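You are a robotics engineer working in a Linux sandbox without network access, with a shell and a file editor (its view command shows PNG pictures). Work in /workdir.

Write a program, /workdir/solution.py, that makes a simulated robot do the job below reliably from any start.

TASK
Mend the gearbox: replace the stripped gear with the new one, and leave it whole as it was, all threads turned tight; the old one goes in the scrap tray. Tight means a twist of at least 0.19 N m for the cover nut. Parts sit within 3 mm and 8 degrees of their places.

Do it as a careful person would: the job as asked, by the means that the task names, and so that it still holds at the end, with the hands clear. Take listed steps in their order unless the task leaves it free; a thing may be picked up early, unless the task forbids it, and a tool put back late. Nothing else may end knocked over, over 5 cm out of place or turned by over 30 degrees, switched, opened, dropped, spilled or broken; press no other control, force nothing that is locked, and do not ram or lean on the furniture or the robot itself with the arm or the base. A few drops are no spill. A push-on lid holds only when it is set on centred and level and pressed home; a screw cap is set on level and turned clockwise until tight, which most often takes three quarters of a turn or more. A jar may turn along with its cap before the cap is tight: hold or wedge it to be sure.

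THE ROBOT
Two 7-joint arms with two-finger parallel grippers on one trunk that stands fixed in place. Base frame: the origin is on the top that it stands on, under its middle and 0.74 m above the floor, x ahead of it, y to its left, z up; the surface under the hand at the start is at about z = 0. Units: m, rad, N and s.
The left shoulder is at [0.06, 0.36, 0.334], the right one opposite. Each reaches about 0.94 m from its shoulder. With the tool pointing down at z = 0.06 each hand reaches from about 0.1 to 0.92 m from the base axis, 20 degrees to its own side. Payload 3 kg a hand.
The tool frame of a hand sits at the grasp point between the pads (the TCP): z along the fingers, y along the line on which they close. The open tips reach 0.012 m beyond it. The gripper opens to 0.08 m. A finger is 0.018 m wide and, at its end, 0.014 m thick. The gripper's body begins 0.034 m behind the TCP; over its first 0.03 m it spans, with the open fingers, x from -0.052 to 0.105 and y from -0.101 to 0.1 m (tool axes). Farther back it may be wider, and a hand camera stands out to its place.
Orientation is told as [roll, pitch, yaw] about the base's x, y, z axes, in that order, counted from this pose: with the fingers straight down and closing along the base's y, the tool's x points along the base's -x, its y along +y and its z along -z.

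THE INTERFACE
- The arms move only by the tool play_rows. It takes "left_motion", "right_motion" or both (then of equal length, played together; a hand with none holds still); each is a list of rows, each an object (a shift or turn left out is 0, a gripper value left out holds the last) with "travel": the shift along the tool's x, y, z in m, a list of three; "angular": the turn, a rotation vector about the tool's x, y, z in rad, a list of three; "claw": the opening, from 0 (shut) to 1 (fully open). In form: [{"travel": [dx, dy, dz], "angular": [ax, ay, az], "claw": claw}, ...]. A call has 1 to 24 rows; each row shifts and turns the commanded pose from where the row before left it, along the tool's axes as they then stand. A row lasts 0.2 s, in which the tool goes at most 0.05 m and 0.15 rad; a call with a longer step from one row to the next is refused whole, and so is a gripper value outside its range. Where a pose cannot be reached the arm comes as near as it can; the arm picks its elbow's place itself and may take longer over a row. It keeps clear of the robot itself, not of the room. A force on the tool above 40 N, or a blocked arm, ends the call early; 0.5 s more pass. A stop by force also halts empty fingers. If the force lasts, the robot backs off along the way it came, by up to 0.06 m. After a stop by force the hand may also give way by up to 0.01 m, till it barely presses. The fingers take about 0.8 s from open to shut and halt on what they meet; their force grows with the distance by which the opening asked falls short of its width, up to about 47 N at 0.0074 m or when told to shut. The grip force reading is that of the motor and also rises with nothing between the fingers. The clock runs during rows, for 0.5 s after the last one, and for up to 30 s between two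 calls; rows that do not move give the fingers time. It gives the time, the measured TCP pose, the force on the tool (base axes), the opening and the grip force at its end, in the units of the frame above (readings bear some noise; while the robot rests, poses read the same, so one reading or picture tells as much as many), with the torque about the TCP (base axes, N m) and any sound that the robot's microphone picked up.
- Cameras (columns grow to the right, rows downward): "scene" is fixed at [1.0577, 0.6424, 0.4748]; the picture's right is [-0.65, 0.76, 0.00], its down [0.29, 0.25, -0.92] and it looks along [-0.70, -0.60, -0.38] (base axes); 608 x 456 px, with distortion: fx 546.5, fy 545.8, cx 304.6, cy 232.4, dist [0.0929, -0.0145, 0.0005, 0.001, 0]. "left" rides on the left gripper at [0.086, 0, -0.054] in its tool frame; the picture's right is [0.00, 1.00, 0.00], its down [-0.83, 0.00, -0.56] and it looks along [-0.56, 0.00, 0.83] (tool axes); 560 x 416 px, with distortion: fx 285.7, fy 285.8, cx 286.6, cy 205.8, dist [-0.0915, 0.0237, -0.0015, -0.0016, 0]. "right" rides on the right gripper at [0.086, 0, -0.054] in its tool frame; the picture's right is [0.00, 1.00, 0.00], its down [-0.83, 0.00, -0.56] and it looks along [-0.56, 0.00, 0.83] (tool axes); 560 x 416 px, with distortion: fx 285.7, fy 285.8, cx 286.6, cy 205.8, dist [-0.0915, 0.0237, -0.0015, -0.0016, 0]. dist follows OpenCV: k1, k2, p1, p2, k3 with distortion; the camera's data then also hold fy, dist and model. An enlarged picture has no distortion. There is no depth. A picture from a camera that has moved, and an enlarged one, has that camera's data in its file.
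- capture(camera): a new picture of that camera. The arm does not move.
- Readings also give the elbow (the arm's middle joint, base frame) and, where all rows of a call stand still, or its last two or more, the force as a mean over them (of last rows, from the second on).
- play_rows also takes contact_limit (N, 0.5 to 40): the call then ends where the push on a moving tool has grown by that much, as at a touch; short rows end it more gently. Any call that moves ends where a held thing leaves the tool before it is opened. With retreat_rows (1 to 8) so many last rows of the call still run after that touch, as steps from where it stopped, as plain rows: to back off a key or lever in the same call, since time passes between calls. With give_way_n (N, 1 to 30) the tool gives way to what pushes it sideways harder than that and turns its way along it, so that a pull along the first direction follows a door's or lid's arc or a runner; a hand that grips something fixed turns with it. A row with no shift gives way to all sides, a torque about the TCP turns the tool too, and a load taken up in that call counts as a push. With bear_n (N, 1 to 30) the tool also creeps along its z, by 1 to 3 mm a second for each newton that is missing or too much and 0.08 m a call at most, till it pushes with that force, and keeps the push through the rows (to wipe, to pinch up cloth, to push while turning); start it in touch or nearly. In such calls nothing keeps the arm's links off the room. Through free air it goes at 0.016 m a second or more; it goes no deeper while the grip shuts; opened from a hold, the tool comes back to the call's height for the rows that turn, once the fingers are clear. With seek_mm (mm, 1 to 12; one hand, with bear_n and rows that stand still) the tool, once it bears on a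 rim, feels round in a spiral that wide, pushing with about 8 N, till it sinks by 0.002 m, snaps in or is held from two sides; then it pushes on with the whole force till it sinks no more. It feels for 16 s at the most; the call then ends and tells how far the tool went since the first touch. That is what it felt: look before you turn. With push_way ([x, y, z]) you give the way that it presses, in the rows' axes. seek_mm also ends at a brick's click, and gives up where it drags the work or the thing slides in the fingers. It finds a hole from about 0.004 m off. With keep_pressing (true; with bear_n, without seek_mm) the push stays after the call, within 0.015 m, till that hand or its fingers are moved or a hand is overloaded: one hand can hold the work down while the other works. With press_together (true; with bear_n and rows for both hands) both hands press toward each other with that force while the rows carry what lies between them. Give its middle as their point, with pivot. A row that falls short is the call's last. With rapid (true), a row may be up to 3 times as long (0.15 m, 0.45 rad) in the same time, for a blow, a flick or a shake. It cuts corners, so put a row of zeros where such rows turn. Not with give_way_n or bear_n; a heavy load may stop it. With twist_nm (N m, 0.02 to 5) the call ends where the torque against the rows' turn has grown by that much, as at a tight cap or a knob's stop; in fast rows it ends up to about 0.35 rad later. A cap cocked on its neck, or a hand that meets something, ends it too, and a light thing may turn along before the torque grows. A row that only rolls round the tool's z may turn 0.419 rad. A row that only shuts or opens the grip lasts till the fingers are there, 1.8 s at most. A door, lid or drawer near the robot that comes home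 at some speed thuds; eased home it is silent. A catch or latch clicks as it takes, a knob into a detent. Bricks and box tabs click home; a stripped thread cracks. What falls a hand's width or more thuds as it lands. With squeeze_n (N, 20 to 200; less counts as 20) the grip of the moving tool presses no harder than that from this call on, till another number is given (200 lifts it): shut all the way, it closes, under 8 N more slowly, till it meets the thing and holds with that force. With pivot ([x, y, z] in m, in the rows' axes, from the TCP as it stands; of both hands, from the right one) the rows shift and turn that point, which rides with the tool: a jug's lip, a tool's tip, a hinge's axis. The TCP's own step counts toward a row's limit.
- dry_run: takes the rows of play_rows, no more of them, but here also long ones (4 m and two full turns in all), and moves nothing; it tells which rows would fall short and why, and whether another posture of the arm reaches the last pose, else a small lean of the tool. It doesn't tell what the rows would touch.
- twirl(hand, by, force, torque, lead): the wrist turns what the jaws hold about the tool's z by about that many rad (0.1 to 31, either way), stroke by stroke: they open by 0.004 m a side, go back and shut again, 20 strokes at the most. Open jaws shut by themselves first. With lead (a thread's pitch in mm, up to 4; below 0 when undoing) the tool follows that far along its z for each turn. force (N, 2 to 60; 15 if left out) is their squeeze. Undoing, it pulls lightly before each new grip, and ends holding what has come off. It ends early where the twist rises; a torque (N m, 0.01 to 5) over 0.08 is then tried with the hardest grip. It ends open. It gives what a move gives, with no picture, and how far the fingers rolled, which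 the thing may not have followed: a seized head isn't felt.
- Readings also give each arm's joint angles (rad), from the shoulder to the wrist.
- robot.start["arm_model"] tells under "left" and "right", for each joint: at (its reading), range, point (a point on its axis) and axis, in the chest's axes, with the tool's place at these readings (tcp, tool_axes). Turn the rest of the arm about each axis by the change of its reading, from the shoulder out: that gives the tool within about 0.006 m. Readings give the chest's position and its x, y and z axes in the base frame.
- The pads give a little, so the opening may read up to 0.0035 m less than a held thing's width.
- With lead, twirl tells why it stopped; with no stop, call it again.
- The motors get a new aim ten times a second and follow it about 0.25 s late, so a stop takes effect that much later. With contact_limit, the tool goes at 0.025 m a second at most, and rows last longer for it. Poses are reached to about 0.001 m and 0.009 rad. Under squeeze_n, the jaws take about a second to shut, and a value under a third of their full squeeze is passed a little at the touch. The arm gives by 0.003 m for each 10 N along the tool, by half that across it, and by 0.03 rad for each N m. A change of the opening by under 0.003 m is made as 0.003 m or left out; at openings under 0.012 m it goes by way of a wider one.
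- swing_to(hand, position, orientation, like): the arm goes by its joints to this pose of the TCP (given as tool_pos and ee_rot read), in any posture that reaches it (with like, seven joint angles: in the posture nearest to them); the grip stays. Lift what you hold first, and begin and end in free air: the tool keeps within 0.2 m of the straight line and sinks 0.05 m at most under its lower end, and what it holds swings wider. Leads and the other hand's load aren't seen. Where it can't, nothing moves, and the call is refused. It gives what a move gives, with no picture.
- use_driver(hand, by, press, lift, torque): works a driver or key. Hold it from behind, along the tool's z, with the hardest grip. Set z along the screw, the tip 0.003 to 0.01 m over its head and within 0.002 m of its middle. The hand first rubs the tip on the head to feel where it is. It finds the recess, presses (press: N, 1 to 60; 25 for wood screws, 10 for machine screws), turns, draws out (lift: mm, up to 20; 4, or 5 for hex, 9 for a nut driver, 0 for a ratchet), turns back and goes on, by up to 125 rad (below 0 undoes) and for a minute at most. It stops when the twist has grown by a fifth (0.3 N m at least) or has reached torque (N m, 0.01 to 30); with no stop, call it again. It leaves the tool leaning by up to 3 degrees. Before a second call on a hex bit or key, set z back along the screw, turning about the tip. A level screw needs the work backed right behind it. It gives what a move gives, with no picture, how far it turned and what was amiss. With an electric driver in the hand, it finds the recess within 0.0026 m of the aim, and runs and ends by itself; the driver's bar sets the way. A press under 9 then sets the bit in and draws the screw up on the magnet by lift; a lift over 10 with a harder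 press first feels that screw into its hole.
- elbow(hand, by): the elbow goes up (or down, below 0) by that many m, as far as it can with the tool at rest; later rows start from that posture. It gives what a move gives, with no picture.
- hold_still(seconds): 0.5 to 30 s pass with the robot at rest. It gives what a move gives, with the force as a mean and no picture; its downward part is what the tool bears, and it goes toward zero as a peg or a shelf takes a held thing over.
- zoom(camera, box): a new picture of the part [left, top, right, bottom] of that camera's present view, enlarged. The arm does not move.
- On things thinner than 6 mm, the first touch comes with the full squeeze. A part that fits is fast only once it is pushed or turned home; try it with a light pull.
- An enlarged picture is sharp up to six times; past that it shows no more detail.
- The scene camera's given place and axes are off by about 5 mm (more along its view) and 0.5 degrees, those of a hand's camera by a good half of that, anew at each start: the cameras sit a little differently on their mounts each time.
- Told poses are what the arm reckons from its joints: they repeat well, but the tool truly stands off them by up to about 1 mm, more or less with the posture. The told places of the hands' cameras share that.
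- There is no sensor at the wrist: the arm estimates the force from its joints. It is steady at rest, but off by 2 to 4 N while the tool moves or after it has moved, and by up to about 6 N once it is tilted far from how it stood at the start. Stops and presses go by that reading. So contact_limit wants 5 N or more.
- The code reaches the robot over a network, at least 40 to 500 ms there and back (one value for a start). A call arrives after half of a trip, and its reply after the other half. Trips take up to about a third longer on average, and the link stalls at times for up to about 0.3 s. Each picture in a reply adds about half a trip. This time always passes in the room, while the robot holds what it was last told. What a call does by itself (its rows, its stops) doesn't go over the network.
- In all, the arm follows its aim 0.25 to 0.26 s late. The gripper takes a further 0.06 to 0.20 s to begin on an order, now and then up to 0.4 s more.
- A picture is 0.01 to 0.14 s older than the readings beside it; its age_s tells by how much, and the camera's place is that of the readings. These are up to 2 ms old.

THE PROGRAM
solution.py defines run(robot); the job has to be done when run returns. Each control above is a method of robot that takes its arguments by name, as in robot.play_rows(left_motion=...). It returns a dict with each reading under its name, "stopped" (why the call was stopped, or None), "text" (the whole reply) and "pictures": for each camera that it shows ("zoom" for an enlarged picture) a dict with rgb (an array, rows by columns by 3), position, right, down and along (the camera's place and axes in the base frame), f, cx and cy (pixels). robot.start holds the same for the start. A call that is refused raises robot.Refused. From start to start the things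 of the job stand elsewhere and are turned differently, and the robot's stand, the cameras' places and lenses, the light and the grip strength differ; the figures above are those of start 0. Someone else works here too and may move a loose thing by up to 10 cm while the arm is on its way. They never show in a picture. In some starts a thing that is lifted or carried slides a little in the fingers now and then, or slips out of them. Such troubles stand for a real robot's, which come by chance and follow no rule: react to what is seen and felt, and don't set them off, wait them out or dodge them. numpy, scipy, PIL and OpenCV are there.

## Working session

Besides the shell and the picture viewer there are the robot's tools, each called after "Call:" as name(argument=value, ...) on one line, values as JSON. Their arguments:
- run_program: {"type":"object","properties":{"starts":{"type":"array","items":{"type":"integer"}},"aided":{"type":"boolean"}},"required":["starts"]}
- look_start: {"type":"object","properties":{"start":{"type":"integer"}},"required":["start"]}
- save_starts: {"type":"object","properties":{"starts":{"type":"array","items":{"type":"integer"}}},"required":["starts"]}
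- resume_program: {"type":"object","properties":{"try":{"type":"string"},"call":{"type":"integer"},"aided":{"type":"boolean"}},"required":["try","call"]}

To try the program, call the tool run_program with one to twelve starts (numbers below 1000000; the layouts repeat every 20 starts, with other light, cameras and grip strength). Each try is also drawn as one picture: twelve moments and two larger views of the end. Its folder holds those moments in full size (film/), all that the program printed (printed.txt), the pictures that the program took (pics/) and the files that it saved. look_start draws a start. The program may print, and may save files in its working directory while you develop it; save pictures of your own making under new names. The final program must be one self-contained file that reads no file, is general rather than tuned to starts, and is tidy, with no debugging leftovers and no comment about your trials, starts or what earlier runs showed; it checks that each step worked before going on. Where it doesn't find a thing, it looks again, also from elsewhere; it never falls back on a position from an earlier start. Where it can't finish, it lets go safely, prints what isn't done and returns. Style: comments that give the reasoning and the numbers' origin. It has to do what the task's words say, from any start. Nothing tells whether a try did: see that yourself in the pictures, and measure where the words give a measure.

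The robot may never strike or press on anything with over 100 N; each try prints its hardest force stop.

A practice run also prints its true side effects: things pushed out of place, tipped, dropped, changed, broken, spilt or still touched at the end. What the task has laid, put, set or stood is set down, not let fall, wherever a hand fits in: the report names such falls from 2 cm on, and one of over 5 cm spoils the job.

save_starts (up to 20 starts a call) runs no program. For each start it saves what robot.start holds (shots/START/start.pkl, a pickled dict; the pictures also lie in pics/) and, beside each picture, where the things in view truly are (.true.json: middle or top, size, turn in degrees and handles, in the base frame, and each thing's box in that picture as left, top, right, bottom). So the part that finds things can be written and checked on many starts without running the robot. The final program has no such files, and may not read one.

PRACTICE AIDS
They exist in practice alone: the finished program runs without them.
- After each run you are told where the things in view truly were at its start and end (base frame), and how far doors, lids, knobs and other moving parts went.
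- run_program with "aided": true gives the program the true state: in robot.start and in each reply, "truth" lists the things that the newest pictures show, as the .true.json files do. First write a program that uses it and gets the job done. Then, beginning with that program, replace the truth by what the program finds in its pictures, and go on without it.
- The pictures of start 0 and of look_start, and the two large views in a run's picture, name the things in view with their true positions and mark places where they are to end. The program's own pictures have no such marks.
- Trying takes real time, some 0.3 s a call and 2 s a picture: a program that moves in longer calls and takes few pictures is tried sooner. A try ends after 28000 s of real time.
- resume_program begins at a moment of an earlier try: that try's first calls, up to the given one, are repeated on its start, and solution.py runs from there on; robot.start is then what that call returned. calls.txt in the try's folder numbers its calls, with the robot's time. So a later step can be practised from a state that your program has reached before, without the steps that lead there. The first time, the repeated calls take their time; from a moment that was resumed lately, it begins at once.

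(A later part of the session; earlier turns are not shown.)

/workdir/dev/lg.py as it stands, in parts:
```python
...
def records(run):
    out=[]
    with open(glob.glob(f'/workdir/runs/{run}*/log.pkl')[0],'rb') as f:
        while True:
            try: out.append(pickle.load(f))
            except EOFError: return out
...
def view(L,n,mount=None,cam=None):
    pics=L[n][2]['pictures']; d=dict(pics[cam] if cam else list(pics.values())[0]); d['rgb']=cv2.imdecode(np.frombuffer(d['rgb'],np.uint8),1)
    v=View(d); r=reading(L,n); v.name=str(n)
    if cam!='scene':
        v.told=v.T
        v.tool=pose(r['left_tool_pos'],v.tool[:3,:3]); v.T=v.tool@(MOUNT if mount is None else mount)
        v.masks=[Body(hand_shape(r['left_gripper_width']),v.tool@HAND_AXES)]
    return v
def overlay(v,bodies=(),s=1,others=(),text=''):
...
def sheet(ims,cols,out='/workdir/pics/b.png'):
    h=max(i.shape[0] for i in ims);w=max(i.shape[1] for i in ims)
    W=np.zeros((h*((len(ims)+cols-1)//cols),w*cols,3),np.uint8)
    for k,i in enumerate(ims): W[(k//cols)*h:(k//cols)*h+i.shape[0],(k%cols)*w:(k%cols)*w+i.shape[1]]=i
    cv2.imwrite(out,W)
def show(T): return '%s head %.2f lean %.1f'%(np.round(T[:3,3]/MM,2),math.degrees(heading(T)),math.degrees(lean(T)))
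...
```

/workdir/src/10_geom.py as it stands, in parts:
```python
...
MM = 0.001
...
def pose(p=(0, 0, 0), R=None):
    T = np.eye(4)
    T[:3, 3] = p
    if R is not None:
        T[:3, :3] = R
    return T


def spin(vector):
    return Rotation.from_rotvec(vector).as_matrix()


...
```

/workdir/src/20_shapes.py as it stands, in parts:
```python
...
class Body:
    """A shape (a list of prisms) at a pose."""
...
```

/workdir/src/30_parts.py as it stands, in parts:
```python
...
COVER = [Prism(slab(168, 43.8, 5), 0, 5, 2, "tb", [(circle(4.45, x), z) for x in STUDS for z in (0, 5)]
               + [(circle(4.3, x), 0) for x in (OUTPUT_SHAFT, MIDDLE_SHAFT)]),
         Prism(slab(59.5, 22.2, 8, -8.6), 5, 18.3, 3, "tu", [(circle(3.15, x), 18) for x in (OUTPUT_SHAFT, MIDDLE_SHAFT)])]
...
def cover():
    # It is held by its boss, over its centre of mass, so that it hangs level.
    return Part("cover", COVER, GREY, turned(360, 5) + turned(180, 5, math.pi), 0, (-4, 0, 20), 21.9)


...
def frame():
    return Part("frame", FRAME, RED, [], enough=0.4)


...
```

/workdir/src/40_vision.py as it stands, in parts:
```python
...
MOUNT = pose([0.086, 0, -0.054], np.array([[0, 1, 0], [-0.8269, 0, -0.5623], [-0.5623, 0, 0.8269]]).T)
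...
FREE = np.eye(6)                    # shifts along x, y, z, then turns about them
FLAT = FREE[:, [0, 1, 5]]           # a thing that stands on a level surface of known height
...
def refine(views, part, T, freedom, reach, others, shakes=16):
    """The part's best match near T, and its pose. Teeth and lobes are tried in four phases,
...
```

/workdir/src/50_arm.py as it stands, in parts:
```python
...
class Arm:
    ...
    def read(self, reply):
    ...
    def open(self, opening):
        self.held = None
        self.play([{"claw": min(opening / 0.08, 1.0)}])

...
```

```bash
cd /workdir; grep -n "screw_on" runs/012_start2/log.txt | head -60 | cut -c1-200; cat runs/012_start2/printed.txt; ls runs/012_start2; ls runs/012_start2/film
```

```text
262:216 [bring>screw_on>over_seat] rows 24 | t 485 p 613.8 57.9 165.0 r 0.000 0.000 -1.255 F 0 1 0 Tz -0.25 w 0.0244 q7 -0.763 
263:217 [bring>screw_on>over_seat] rows 21 | t 490 p 516.7 112.6 165.1 r 0.002 0.003 1.347 F 1 -0 -0 Tz -0.24 w 0.0244 q7 1.744 
264:218 [screw_on>over_seat>see_frame] zoom {'camera': 'left', 'box': [8, 45, 353, 301]}
266:219 [>screw_on>over_seat>see_held] zoom {'camera': 'left', 'box': [207, 253, 375, 379]}
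268:220 [bring>screw_on>park] rows 24 | t 497 p 639.3 43.1 165.0 r -0.005 0.002 -1.955 F -1 0 0 Tz -0.17 w 0.0244 q7 -1.414 
269:221 [bring>screw_on>park] rows 20 | t 502 p 711.3 3.1 75.5 r 0.005 -0.009 2.400 F -0 2 0 Tz -0.25 w 0.0244 q7 -3.203 
272:223 [bring>screw_on>park>set_down] rows 11 conta=6 | t 505 p 711.9 3.5 37.0 r 0.005 -0.009 2.391 F -1 1 1 Tz -0.06 w 0.0244 q7 -3.206 
273:224 [bring>screw_on>park>set_down] rows 12 conta=6 | t 507 p 712.4 3.4 31.7 r 0.005 -0.009 2.391 F -1 0 2 Tz -0.09 w 0.0244 q7 -3.206 stopped in row 5 (left hand): the force on the tool changed by
274:225 [bring>screw_on>park>set_down] rows 3 | t 508 p 712.5 3.4 31.7 r 0.005 -0.009 2.391 F -1 0 2 Tz -0.09 w 0.0244 q7 -3.206 
277:228 [g>screw_on>park>set_down>see] zoom {'camera': 'left', 'box': [218, 181, 357, 284]}
286:235 [bring>screw_on>over_seat] rows 24 | t 528 p 614.4 58.3 165.2 r 0.002 0.000 -1.278 F 1 0 0 Tz -0.26 w 0.0245 q7 -0.773 
287:236 [bring>screw_on>over_seat] rows 21 | t 532 p 516.0 112.8 164.8 r -0.004 0.003 1.356 F 0 -1 0 Tz -0.25 w 0.0245 q7 1.765 
288:237 [screw_on>over_seat>see_frame] zoom {'camera': 'left', 'box': [7, 45, 353, 301]}
290:238 [>screw_on>over_seat>see_held] zoom {'camera': 'left', 'box': [208, 253, 378, 380]}
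292:239 [bring>screw_on>park] rows 24 | t 540 p 639.3 42.9 164.8 r -0.004 0.010 -1.953 F -1 1 -0 Tz -0.19 w 0.0245 q7 -1.393 
293:240 [bring>screw_on>park] rows 20 | t 545 p 711.4 2.9 75.7 r -0.010 -0.008 2.403 F 1 0 -0 Tz -0.11 w 0.0245 q7 -3.178 
296:242 [bring>screw_on>park>set_down] rows 11 conta=6 | t 548 p 711.6 3.2 36.1 r -0.010 -0.008 2.403 F -1 -0 2 Tz -0.2 w 0.0245 q7 -3.173 
297:243 [bring>screw_on>park>set_down] rows 12 conta=6 | t 550 p 711.4 3.4 31.5 r -0.010 -0.008 2.403 F 0 0 1 Tz -0.12 w 0.0245 q7 -3.173 stopped in row 6 (left hand): the force on the tool changed by
298:244 [bring>screw_on>park>set_down] rows 3 | t 551 p 711.4 3.4 31.5 r -0.010 -0.008 2.403 F 0 0 1 Tz -0.13 w 0.0245 q7 -3.173 
301:247 [g>screw_on>park>set_down>see] zoom {'camera': 'left', 'box': [223, 185, 356, 284]}
310:254 [bring>screw_on>over_seat] rows 24 | t 571 p 613.6 58.6 164.7 r 0.000 0.000 -1.260 F -1 -0 -1 Tz -0.17 w 0.0244 q7 -0.749 
311:255 [bring>screw_on>over_seat] rows 21 | t 576 p 515.7 112.2 164.8 r -0.002 0.000 1.356 F 1 0 -0 Tz -0.21 w 0.0244 q7 1.787 
312:256 [screw_on>over_seat>see_frame] zoom {'camera': 'left', 'box': [7, 45, 352, 301]}
314:257 [>screw_on>over_seat>see_held] zoom {'camera': 'left', 'box': [207, 254, 377, 380]}
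316:258 [bring>screw_on>park] rows 24 | t 583 p 639.7 43.0 164.1 r -0.005 0.003 -1.948 F -1 -0 0 Tz -0.06 w 0.0244 q7 -1.391 
317:259 [bring>screw_on>park] rows 20 | t 588 p 711.5 2.6 75.8 r 0.004 -0.011 2.405 F -0 -0 -0 Tz -0.2 w 0.0244 q7 -3.173 
320:261 [bring>screw_on>park>set_down] rows 11 conta=6 | t 591 p 711.6 3.1 36.0 r 0.000 -0.010 2.400 F -1 1 1 Tz -0.22 w 0.0244 q7 -3.185 
321:262 [bring>screw_on>park>set_down] rows 12 conta=6 | t 593 p 711.6 3.1 31.6 r 0.000 -0.010 2.400 F -1 1 2 Tz -0.26 w 0.0244 q7 -3.183 stopped in row 6 (left hand): the force on the tool changed by
322:263 [bring>screw_on>park>set_down] rows 3 | t 595 p 711.6 3.2 31.6 r 0.000 -0.010 2.400 F -1 1 1 Tz -0.26 w 0.0244 q7 -3.183 
325:266 [g>screw_on>park>set_down>see] zoom {'camera': 'left', 'box': [223, 185, 355, 283]}
334:273 [bring>screw_on>over_seat] rows 24 | t 614 p 613.9 58.0 165.2 r 0.002 0.000 -1.271 F 0 -0 -0 Tz -0.21 w 0.0244 q7 -0.759 
335:274 [bring>screw_on>over_seat] rows 21 | t 619 p 515.4 112.4 164.9 r -0.002 0.000 1.356 F -0 0 -1 Tz -0.2 w 0.0244 q7 1.789 
336:275 [screw_on>over_seat>see_frame] zoom {'camera': 'left', 'box': [7, 44, 352, 301]}
338:276 [>screw_on>over_seat>see_held] zoom {'camera': 'left', 'box': [208, 254, 377, 379]}
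340:277 [bring>screw_on>park] rows 24 | t 626 p 640.0 43.5 164.5 r -0.004 0.004 -1.952 F -2 0 -1 Tz -0.22 w 0.0244 q7 -1.393 
341:278 [bring>screw_on>park] rows 20 | t 631 p 712.2 2.6 76.0 r -0.002 -0.011 2.398 F 0 -0 0 Tz -0.12 w 0.0244 q7 -3.189 
344:280 [bring>screw_on>park>set_down] rows 11 conta=6 | t 635 p 712.2 2.9 36.1 r -0.002 -0.011 2.407 F -1 1 1 Tz -0.33 w 0.0244 q7 -3.175 
345:281 [bring>screw_on>park>set_down] rows 12 conta=6 | t 637 p 712.4 2.6 31.7 r -0.002 -0.011 2.407 F -1 0 1 Tz -0.32 w 0.0244 q7 -3.175 stopped in row 5 (left hand): the force on the tool changed b
346:282 [bring>screw_on>park>set_down] rows 3 | t 638 p 712.4 2.6 31.7 r -0.002 -0.011 2.407 F -1 -0 1 Tz -0.32 w 0.0244 q7 -3.175 
349:285 [g>screw_on>park>set_down>see] zoom {'camera': 'left', 'box': [220, 182, 359, 285]}
358:292 [bring>screw_on>over_seat] rows 24 | t 657 p 614.2 57.7 164.9 r -0.003 -0.004 -1.274 F 0 0 -1 Tz -0.22 w 0.0244 q7 -0.766 
359:293 [bring>screw_on>over_seat] rows 21 | t 662 p 516.2 112.9 165.3 r 0.003 0.004 1.349 F 1 -1 -1 Tz -0.17 w 0.0244 q7 1.773 
360:294 [screw_on>over_seat>see_frame] zoom {'camera': 'left', 'box': [7, 45, 352, 301]}
362:295 [>screw_on>over_seat>see_held] zoom {'camera': 'left', 'box': [207, 253, 376, 379]}
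364:296 [bring>screw_on>over_seat] rows 3 | t 665 p 516.0 113.4 137.2 r 0.002 -0.002 1.358 F 1 0 0 Tz -0.13 w 0.0244 q7 1.747 
365:297 [bring>screw_on] rows 18 conta=6 | t 668 p 515.7 112.2 128.8 r 0.002 -0.002 1.358 F -0 -1 1 Tz -0.05 w 0.0244 q7 1.74 stopped in row 11 (left hand): the force on the tool changed by as much as
366:298 [bring>screw_on] rows 3 | t 669 p 515.7 112.3 128.8 r 0.002 -0.002 1.356 F -2 -2 1 Tz -0.04 w 0.0244 q7 1.738 
367:299 [bring>screw_on] rows 14 | t 673 p 516.6 112.6 128.1 r -0.002 0.002 2.401 F 0 2 0 Tz -0.2 w 0.0244 q7 -3.229 
368:300 [bring>screw_on] rows 1 | t 674 p 516.6 112.6 128.0 r 0.000 0.002 2.405 F -1 1 0 Tz -0.19 w 0.0334 q7 -3.227 
369:301 [bring>screw_on] rows 13 | t 678 p 516.5 112.9 127.7 r -0.003 0.000 1.232 F 1 0 -1 Tz -0.27 w 0.0334 q7 1.623 
370:302 [bring>screw_on] rows 1 squee=40 | t 679 p 516.3 113.4 127.7 r -0.004 0.000 1.227 F -2 0 0 Tz -0.21 w 0.0244 q7 1.616 
371:303 [bring>screw_on] rows 14 | t 683 p 516.0 113.4 126.8 r -0.002 0.000 2.271 F -1 0 -0 Tz -0.3 w 0.0244 q7 -3.339 
372:304 [bring>screw_on] rows 1 | t 684 p 516.0 113.3 126.8 r -0.004 0.000 2.272 F -1 -1 -0 Tz -0.26 w 0.0334 q7 -3.337 
373:305 [bring>screw_on] rows 14 | t 687 p 516.2 113.3 126.7 r -0.002 0.003 1.217 F 0 0 1 Tz -0.26 w 0.0334 q7 1.587 
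374:306 [bring>screw_on] rows 1 squee=40 | t 689 p 516.0 113.3 126.7 r -0.002 0.004 1.209 F -1 0 1 Tz -0.24 w 0.0248 q7 1.581 
375:307 [bring>screw_on] rows 14 | t 692 p 516.2 113.4 125.7 r -0.002 -0.002 2.249 F -2 4 1 Tz -0.34 w 0.0248 q7 -3.363 
376:308 [bring>screw_on] rows 1 | t 694 p 516.3 113.3 125.7 r -0.002 0.000 2.249 F 0 0 0 Tz -0.32 w 0.0337 q7 -3.363 
377:309 [bring>screw_on] rows 14 | t 697 p 516.3 112.7 125.8 r 0.004 0.002 1.222 F -0 0 -0 Tz -0.08 w 0.0337 q7 1.604 
378:310 [bring>screw_on] rows 1 squee=40 | t 699 p 516.0 113.3 125.6 r 0.002 0.002 1.217 F -2 0 0 Tz -0.07 w 0.0243 q7 1.599 
379:311 [bring>screw_on] rows 14 | t 702 p 515.9 113.5 124.9 r -0.002 0.000 2.257 F -4 2 1 Tz -0.11 w 0.0243 q7 -3.346 
Done: find the things.
Done: take the first nut off.
Done: take the second nut off.
Done: take the cover off.
Done: take the output gear out.
Done: put the stripped gear in the tray.
Done: fit the new gear.
Done: fit the output gear.
Done: fit the cover.
Stopped, because the first nut doesn't come tight. Not done: screw the first nut tight; screw the second nut tight.
calls 444 cpu 49
calls.txt
film
film.png
log.pkl
log.txt
pics
printed.txt
solution.py
00_0s.png
01_54s.png
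02_81s.png
03_122s.png
04_179s.png
05_223s.png
06_317s.png
07_405s.png
08_562s.png
09_773s.png
10_859s.png
11_962s.png
```

```bash
cd /workdir; grep -n "refine\|find<" runs/012_start2/log.txt | cut -c1-200 | tail -40; python3 dev/lg.py 012_start13 2 135 139
```

```text
179:      refine<see stripped gear 0.39 at [165.12 117.97  13.86] head -18.5 lean 5.2 | in tool [-14.42   1.51  81.32]
182:      refine<see_frame frame 0.69 at [590.74 112.68  11.  ] head 0.3 lean 0.0 | in tool [  0.22  -0.38 154.9 ]
187:      refine<see new gear 0.80 at [797.94  90.79  11.29] head 31.1 lean 0.2 | in tool [-0.58 -0.97 77.11]
194:      refine<see_frame frame 0.82 at [590.37 113.22  11.  ] head 0.2 lean 0.0 | in tool [ -6.85  -6.38 153.34]
196:      refine<see_held new gear 0.81 at [600.27 112.25 132.2 ] head -21.9 lean 0.2 | in tool [-0.08  0.25 32.1 ]
205:      refine<see_frame frame 0.67 at [590.05 112.63  11.  ] head 0.3 lean 0.0 | in tool [ -0.56  -0.47 154.5 ]
207:      refine<see new gear 0.87 at [600.29 112.68  61.26] head -22.0 lean 0.2 | in tool [ -0.6    9.71 104.23]
212:      refine<see output gear 0.85 at [591.02 -53.93  11.29] head -73.0 lean 0.2 | in tool [-0.42 -0.09 67.51]
219:      refine<see_frame frame 0.56 at [590.35 113.5   11.  ] head 0.6 lean 0.0 | in tool [-27.43   3.84 153.97]
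221:      refine<see_held output gear 0.74 at [562.88 112.82 142.76] head 23.4 lean 0.6 | in tool [-0.5   0.3  22.14]
230:      refine<see_frame frame 0.65 at [590.45 112.97  11.  ] head 0.4 lean 0.0 | in tool [ -0.53  -0.18 154.2 ]
232:      refine<see output gear 0.88 at [563.82 113.11  70.81] head 24.0 lean 0.0 | in tool [  0.02 -26.8   94.38]
235:      refine<see cover 0.62 at [373.4   64.93  10.37] head -89.7 lean 1.1 | in tool [-3.95 -0.84 64.51]
242:      refine<see_frame frame 0.69 at [590.56 112.88  11.  ] head 0.4 lean 0.0 | in tool [ -6.16 -71.84 152.37]
244:      refine<see_held cover 0.62 at [591.15 183.7  145.28] head 0.1 lean 1.1 | in tool [-5.13  0.21 18.75]
252:      refine<see_frame frame 0.67 at [589.98 112.93  11.  ] head 0.3 lean 0.0 | in tool [  0.13  -0.21 153.9 ]
254:      refine<see cover 0.59 at [590.4  113.14  96.67] head 0.6 lean 0.1 | in tool [ 0.62  0.03 68.23]
257:      refine<see first nut 0.68 at [710.64   2.73  12.5 ] head -160.8 lean 1.7 | in tool [-0.52  1.48 64.  ]
265:      refine<see_frame frame 0.68 at [590.4  113.49  11.  ] head 0.3 lean 0.0 | in tool [-17.75 -71.88 153.94]
267:      refine<see_held first nut 0.83 at [516.82 114.4  144.77] head 166.6 lean 0.6 | in tool [-1.85  0.26 20.33]
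271:      refine<see_held first nut 0.70 at [709.54   4.18  55.23] head -103.0 lean 0.3 | in tool [-1.85  0.3  20.29]
278:      refine<see first nut 0.65 at [711.85   3.54  12.84] head -102.9 lean 1.8 | in tool [ 0.45 -0.69 63.66]
281:      refine<see first nut 0.67 at [711.91   3.5   12.74] head -73.8 lean 1.8 | in tool [ 0.62 -0.15 64.16]
289:      refine<see_frame frame 0.68 at [590.13 113.33  11.  ] head 0.3 lean 0.0 | in tool [-16.83 -71.67 154.05]
291:      refine<see_held first nut 0.84 at [516.01 114.37 144.77] head -102.3 lean 0.7 | in tool [-1.59  0.41 20.03]
295:      refine<see_held first nut 0.68 at [709.97   3.94  55.72] head -42.3 lean 0.3 | in tool [-1.57  0.41 19.99]
302:      refine<see first nut 0.64 at [711.01   3.45  12.31] head -11.9 lean 1.2 | in tool [-0.22  0.82 63.49]
305:      refine<see first nut 0.67 at [711.66   3.43  12.91] head 18.3 lean 1.8 | in tool [-0.26 -0.19 64.1 ]
313:      refine<see_frame frame 0.69 at [590.07 113.22  11.  ] head 0.3 lean 0.0 | in tool [-16.78 -72.25 153.89]
315:      refine<see_held first nut 0.84 at [515.85 114.13 144.48] head -12.6 lean 0.6 | in tool [-1.9   0.29 20.32]
319:      refine<see_held first nut 0.70 at [709.72   3.75  55.56] head 47.6 lean 0.1 | in tool [-1.88  0.28 20.27]
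326:      refine<see first nut 0.65 at [711.71   3.45  12.71] head 47.9 lean 1.9 | in tool [ 0.02 -0.04 63.69]
329:      refine<see first nut 0.66 at [711.76   3.45  12.61] head 77.5 lean 1.9 | in tool [-0.43 -0.08 63.69]
337:      refine<see_frame frame 0.67 at [590.03 113.35  11.  ] head 0.3 lean 0.0 | in tool [-16.68 -72.36 154.09]
339:      refine<see_held first nut 0.84 at [515.62 114.61 144.67] head 17.2 lean 0.5 | in tool [-2.18  0.3  20.23]
343:      refine<see_held first nut 0.69 at [710.26   4.04  55.81] head 77.0 lean 0.1 | in tool [-2.18  0.31 20.22]
350:      refine<see first nut 0.66 at [711.93   3.14  12.74] head 107.3 lean 1.9 | in tool [ 0.19 -0.12 63.56]
353:      refine<see first nut 0.66 at [711.82   3.53  12.81] head 107.0 lean 1.9 | in tool [-0.38 -0.47 64.19]
361:      refine<see_frame frame 0.70 at [590.17 113.44  11.  ] head 0.3 lean 0.0 | in tool [-17.36 -72.44 154.05]
363:      refine<see_held first nut 0.82 at [516.12 114.12 144.67] head 78.1 lean 0.7 | in tool [-1.25  0.28 20.63]
```

View /workdir/pics/b.png

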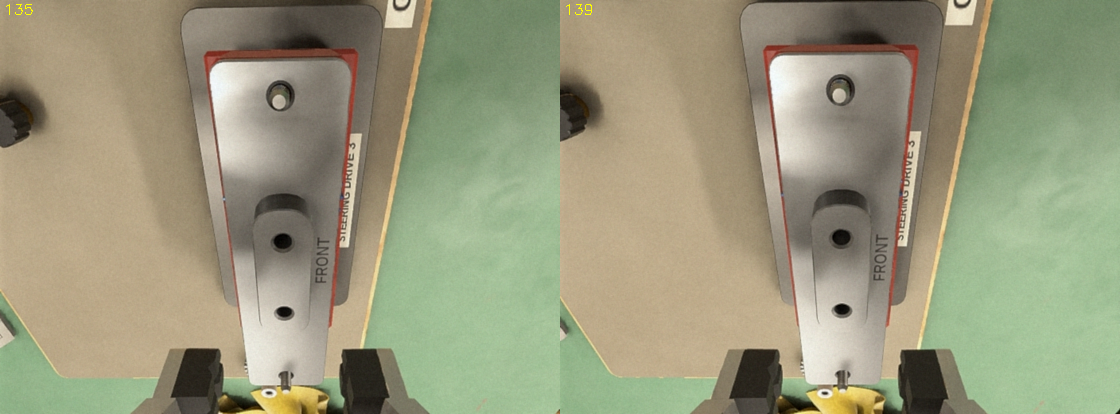

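```bash
cd /workdir; awk '$1>=311 && $1<=372' runs/012_start2/log.txt | cut -c1-190 | sed 's/bring>screw_on//' 
```

```text
311 [] rows 14 | t 702 p 515.9 113.5 124.9 r -0.002 0.000 2.257 F -4 2 1 Tz -0.11 w 0.0243 q7 -3.346 
312 [] rows 1 | t 704 p 515.9 113.6 124.9 r -0.002 0.001 2.253 F 0 -1 0 Tz -0.09 w 0.0333 q7 -3.349 
313 [] rows 14 | t 708 p 516.5 113.1 125.5 r 0.002 0.002 1.213 F 0 1 0 Tz -0.22 w 0.0333 q7 1.6 
314 [] rows 1 squee=40 | t 709 p 515.9 112.6 125.4 r 0.002 0.002 1.208 F -2 0 1 Tz -0.15 w 0.0244 q7 1.595 
315 [] rows 14 | t 713 p 516.3 113.3 124.4 r -0.002 0.003 2.251 F 1 2 -0 Tz -0.26 w 0.0243 q7 -3.341 
316 [] rows 1 | t 714 p 516.3 113.2 124.4 r -0.002 0.003 2.255 F 1 0 -0 Tz -0.24 w 0.0333 q7 -3.339 
317 [] rows 14 | t 718 p 516.6 113.3 124.3 r 0.002 0.004 1.196 F 0 -0 0 Tz -0.25 w 0.0333 q7 1.587 
318 [] rows 1 squee=40 | t 719 p 516.1 113.4 124.3 r 0.004 0.003 1.189 F -2 2 -0 Tz -0.21 w 0.0248 q7 1.581 
319 [] rows 14 | t 723 p 516.1 113.7 123.4 r 0.000 0.002 2.234 F 2 1 -0 Tz -0.3 w 0.0248 q7 -3.349 
320 [] rows 1 | t 724 p 516.1 113.7 123.3 r 0.000 0.002 2.238 F 2 0 -0 Tz -0.28 w 0.0337 q7 -3.348 
321 [] rows 14 | t 728 p 516.0 112.7 123.8 r 0.005 0.000 1.189 F 0 -0 0 Tz -0.25 w 0.0337 q7 1.59 
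322 [] rows 1 squee=200 | t 729 p 515.8 113.0 124.0 r 0.005 0.002 1.183 F -2 1 1 Tz -0.26 w 0.0243 q7 1.585 
323 [] rows 24 twist=0.2 | t 733 p 515.7 113.1 123.5 r 0.002 0.003 0.035 F -0 -0 0 Tz -0.17 w 0.0243 q7 0.489 stopped in row 15 (left hand): the torque grew by the amount asked
324 [] rows 3 | t 734 p 515.7 113.1 123.5 r 0.002 0.003 0.035 F -0 0 1 Tz -0.17 w 0.0243 q7 0.489 
325 [>tighten] rows 2 | t 736 p 515.7 113.1 123.5 r 0.002 0.004 -0.068 F 1 -1 -0 Tz -0.15 w 0.0243 q7 0.391 
326 [>tighten] hold_still  secon=2 | t 738 p 515.7 113.1 123.5 r 0.002 0.004 -0.068 F 0 -1 -0 Tz -0.16 w 0.0243 q7 0.391 
327 [>tighten] rows 1 | t 740 p 515.7 113.1 123.5 r 0.002 0.004 -0.068 F 0 -2 -0 Tz -0.14 w 0.0343 q7 0.391 
328 [>tighten] hold_still  secon=2 | t 742 p 515.7 113.1 123.5 r 0.002 0.004 -0.068 F 0 -2 -0 Tz -0.14 w 0.0343 q7 0.391 
329 [>tighten] rows 1 squee=200 | t 744 p 515.7 113.1 123.5 r 0.002 0.004 -0.068 F 0 -2 -0 Tz -0.14 w 0.0243 q7 0.389 
330 [>tighten] rows 4 | t 745 p 515.7 113.1 123.4 r 0.002 0.004 -0.267 F 0 2 1 Tz -0.33 w 0.0243 q7 0.204 
331 [>tighten] hold_still  secon=2 | t 748 p 515.7 113.1 123.4 r 0.000 0.004 -0.267 F 0 1 1 Tz -0.34 w 0.0243 q7 0.204 
332 [>tighten] rows 1 | t 749 p 515.7 113.1 123.4 r 0.000 0.004 -0.267 F 0 1 1 Tz -0.31 w 0.0343 q7 0.204 
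333 [>tighten] hold_still  secon=2 | t 752 p 515.7 113.1 123.4 r 0.000 0.004 -0.267 F 0 1 0 Tz -0.32 w 0.0343 q7 0.204 
334 [>tighten] rows 1 squee=200 | t 753 p 515.7 113.1 123.4 r 0.000 0.004 -0.267 F 0 1 1 Tz -0.32 w 0.0243 q7 0.204 
335 [>tighten] rows 6 | t 755 p 515.7 113.2 123.4 r 0.000 0.003 -0.567 F -1 1 1 Tz -0.19 w 0.0243 q7 -0.079 
336 [>tighten] hold_still  secon=2 | t 758 p 515.7 113.2 123.4 r 0.000 0.003 -0.567 F -1 1 0 Tz -0.21 w 0.0243 q7 -0.08 
337 [>tighten] rows 1 | t 759 p 515.8 113.2 123.3 r 0.000 0.003 -0.567 F -1 1 0 Tz -0.2 w 0.0343 q7 -0.08 
338 [>tighten] hold_still  secon=2 | t 762 p 515.7 113.2 123.3 r 0.000 0.003 -0.567 F -1 1 0 Tz -0.21 w 0.0343 q7 -0.08 
339 [>tighten] rows 1 squee=200 | t 763 p 515.7 113.2 123.3 r 0.000 0.003 -0.567 F -1 1 0 Tz -0.19 w 0.0243 q7 -0.08 
340 [] rows 1 | t 764 p 515.8 113.2 123.3 r 0.000 0.003 -0.567 F -1 1 0 Tz -0.2 w 0.0343 q7 -0.08 
341 [] rows 5 | t 766 p 516.0 113.4 123.2 r 0.005 0.000 1.398 F -0 0 -1 Tz -0.33 w 0.0343 q7 1.784 
342 [] rows 1 squee=200 | t 767 p 516.0 113.2 123.2 r 0.003 0.000 1.394 F 0 -0 0 Tz -0.32 w 0.0244 q7 1.778 
343 [] rows 24 twist=0.2 | t 773 p 516.1 113.1 123.0 r 0.004 -0.002 0.309 F 0 -1 1 Tz -0.02 w 0.0244 q7 0.766 stopped in row 15 (left hand): the torque grew by the amount asked
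344 [] rows 3 | t 775 p 516.1 113.1 123.0 r 0.004 -0.002 0.309 F 0 -1 1 Tz -0.01 w 0.0244 q7 0.766 
345 [>tighten] rows 2 | t 776 p 516.1 113.1 123.0 r 0.003 -0.002 0.206 F 0 -1 0 Tz -0.26 w 0.0244 q7 0.67 
346 [>tighten] hold_still  secon=2 | t 779 p 516.1 113.1 123.0 r 0.003 -0.002 0.206 F 0 -1 0 Tz -0.26 w 0.0244 q7 0.67 
347 [>tighten] rows 1 | t 780 p 516.1 113.1 123.0 r 0.003 -0.002 0.206 F 0 -1 0 Tz -0.24 w 0.0334 q7 0.67 
348 [>tighten] hold_still  secon=2 | t 783 p 516.1 113.1 123.0 r 0.003 -0.002 0.206 F 1 -1 0 Tz -0.25 w 0.0334 q7 0.67 
349 [>tighten] rows 1 squee=200 | t 784 p 516.1 113.1 123.0 r 0.002 -0.002 0.206 F 0 -1 0 Tz -0.26 w 0.0244 q7 0.668 
350 [>tighten] rows 4 | t 786 p 516.1 113.1 123.0 r 0.002 -0.002 0.007 F -1 0 -0 Tz -0.2 w 0.0244 q7 0.482 
351 [>tighten] hold_still  secon=2 | t 789 p 516.1 113.1 123.0 r 0.002 -0.002 0.007 F -1 0 -0 Tz -0.21 w 0.0244 q7 0.482 
352 [>tighten] rows 1 | t 790 p 516.3 113.3 123.0 r 0.002 -0.002 0.007 F -1 0 -0 Tz -0.18 w 0.0334 q7 0.482 
353 [>tighten] hold_still  secon=2 | t 793 p 516.4 113.3 123.0 r 0.002 -0.002 0.007 F -1 0 0 Tz -0.18 w 0.0334 q7 0.482 
354 [>tighten] rows 1 squee=200 | t 794 p 516.3 113.3 123.0 r 0.002 -0.002 0.007 F -1 0 0 Tz -0.17 w 0.0244 q7 0.48 
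355 [>tighten] rows 6 | t 796 p 516.3 113.2 123.0 r 0.002 -0.002 -0.295 F -1 -1 1 Tz -0.11 w 0.0244 q7 0.195 
356 [>tighten] hold_still  secon=2 | t 799 p 516.3 113.2 123.0 r 0.002 -0.002 -0.295 F -1 -0 1 Tz -0.13 w 0.0244 q7 0.194 
357 [>tighten] rows 1 | t 800 p 516.4 113.2 123.0 r 0.002 -0.002 -0.295 F -1 -0 1 Tz -0.12 w 0.0334 q7 0.194 
358 [>tighten] hold_still  secon=2 | t 803 p 516.4 113.2 123.0 r 0.002 -0.002 -0.295 F -0 -0 1 Tz -0.13 w 0.0334 q7 0.194 
359 [>tighten] rows 1 squee=200 | t 804 p 516.4 113.2 123.0 r 0.002 -0.002 -0.295 F -0 -0 1 Tz -0.12 w 0.0244 q7 0.194 
360 [] rows 1 | t 806 p 516.4 113.2 122.9 r 0.002 -0.002 -0.295 F -1 -0 1 Tz -0.13 w 0.0334 q7 0.194 
361 [] rows 5 | t 807 p 516.6 113.5 122.8 r 0.000 0.000 1.399 F -0 -0 0 Tz -0.37 w 0.0334 q7 1.798 
362 [] rows 1 squee=200 | t 809 p 516.2 113.4 122.7 r -0.002 0.000 1.393 F -1 0 0 Tz -0.32 w 0.0245 q7 1.791 
363 [] rows 24 twist=0.2 | t 813 p 516.4 113.3 122.6 r -0.002 0.002 0.326 F 0 -1 -0 Tz -0.11 w 0.0245 q7 0.785 stopped in row 15 (left hand): the torque grew by the amount aske
364 [] rows 3 | t 814 p 516.4 113.3 122.6 r -0.002 0.002 0.326 F 0 -1 -0 Tz -0.11 w 0.0245 q7 0.785 
365 [>tighten] rows 2 | t 815 p 516.4 113.3 122.5 r -0.001 0.002 0.223 F -0 -0 0 Tz -0.06 w 0.0245 q7 0.688 
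366 [>tighten] hold_still  secon=2 | t 818 p 516.4 113.3 122.5 r -0.001 0.002 0.223 F -0 -0 0 Tz -0.08 w 0.0245 q7 0.688 
367 [>tighten] rows 1 | t 819 p 516.4 113.3 122.5 r -0.001 0.002 0.223 F -0 -0 0 Tz -0.07 w 0.0335 q7 0.688 
368 [>tighten] hold_still  secon=2 | t 822 p 516.4 113.3 122.5 r -0.001 0.002 0.223 F -0 -0 -0 Tz -0.07 w 0.0335 q7 0.688 
369 [>tighten] rows 1 squee=200 | t 823 p 516.4 113.3 122.5 r -0.001 0.002 0.223 F -0 -0 0 Tz -0.04 w 0.0245 q7 0.688 
370 [>tighten] rows 4 | t 825 p 516.4 113.3 122.5 r 0.000 0.002 0.026 F -0 -0 -2 Tz -0.09 w 0.0245 q7 0.503 
371 [>tighten] hold_still  secon=2 | t 828 p 516.4 113.3 122.5 r 0.000 0.002 0.028 F -1 -0 -2 Tz -0.11 w 0.0245 q7 0.503 
372 [>tighten] rows 1 | t 829 p 516.4 113.3 122.5 r 0.000 0.002 0.028 F -0 -0 -2 Tz -0.08 w 0.0335 q7 0.503 
```

```bash
cd /workdir; grep -h mount runs/012_start*/log.txt; cat > /tmp/a.py <<'E'
exec(open('/workdir/dev/lg.py').read().split("if __name__")[0])
import re
def mount_of(run):
    l=[l for l in open(f'/workdir/runs/{run}/log.txt') if l.strip().startswith('mount')][-1]
    x=[float(a) for a in re.findall(r'-?\d+\.\d*',l)]
    return MOUNT@pose(np.array(x[:3])*MM,spin(x[3:]))
L=records('012_start13'); m=mount_of('012_start13')
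v=view(L,135,m); c=cover(); fr=frame(); fr.T=pose([.64143,.11369,.011])
c.T=pose([.64143,.11369,.096])
s,T=refine([v],c,c.T,FLAT,2.5*MM,[fr]); print(s,show(T))
ims=[overlay(v,[Body(COVER,T)],2,[fr])]
s,T=refine([v],c,c.T,FREE,2.5*MM,[fr]); print(s,show(T))
ims+=[overlay(v,[Body(COVER,T)],2,[fr])]
sheet([i[:,250:850] for i in ims],2)
E
python3 /tmp/a.py
```

```text
      mount [-1.01  2.51 -4.55] [0.0037 0.0018 0.0043]
      mount [ 1.73 -3.7   1.15] [-0.0038 -0.0028 -0.0003]
      mount [ 1.2  -2.48  0.11] [-0.0025 -0.0017  0.0034]
      mount [-1.28  1.49  0.62] [0.0009 0.0008 0.0019]
323 [bring>screw_on] rows 24 twist=0.2 | t 733 p 515.7 113.1 123.5 r 0.002 0.003 0.035 F -0 -0 0 Tz -0.17 w 0.0243 q7 0.489 stopped in row 15 (left hand): the torque grew by the amount asked; the commanded pose is now the measured one
343 [bring>screw_on] rows 24 twist=0.2 | t 773 p 516.1 113.1 123.0 r 0.004 -0.002 0.309 F 0 -1 1 Tz -0.02 w 0.0244 q7 0.766 stopped in row 15 (left hand): the torque grew by the amount asked; the commanded pose is now the measured one
363 [bring>screw_on] rows 24 twist=0.2 | t 813 p 516.4 113.3 122.6 r -0.002 0.002 0.326 F 0 -1 -0 Tz -0.11 w 0.0245 q7 0.785 stopped in row 15 (left hand): the torque grew by the amount asked; the commanded pose is now the measured one
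383 [bring>screw_on] rows 24 twist=0.2 | t 853 p 516.1 113.3 122.2 r 0.000 0.000 -0.037 F 1 2 -1 Tz -0.48 w 0.0244 q7 0.454 stopped in row 19 (left hand): the torque grew by the amount asked; the commanded pose is now the measured one
403 [bring>screw_on] rows 24 twist=0.2 | t 890 p 516.1 113.3 121.9 r -0.002 0.000 1.349 F 2 -1 -1 Tz -0.37 w 0.0242 q7 1.77 stopped in row 2 (left hand): the torque grew by the amount asked; the commanded pose is now the measured one
423 [bring>screw_on] rows 24 twist=0.2 | t 924 p 516.1 113.0 121.6 r 0.000 0.000 1.421 F 1 -3 0 Tz -0.52 w 0.0244 q7 1.84 stopped in row 2 (left hand): the torque grew by the amount asked; the commanded pose is now the measured one
      mount [ 1.65 -1.62 -3.77] [ 0.0009  0.0019 -0.0011]
      mount [ 1.77 -1.43 -3.78] [0.0016 0.0008 0.0036]
0.423306665375095 [641.4 113.7  96. ] head 0.10 lean 0.0
0.7089072010386881 [641.27 113.92  97.26] head 0.13 lean 0.7
```

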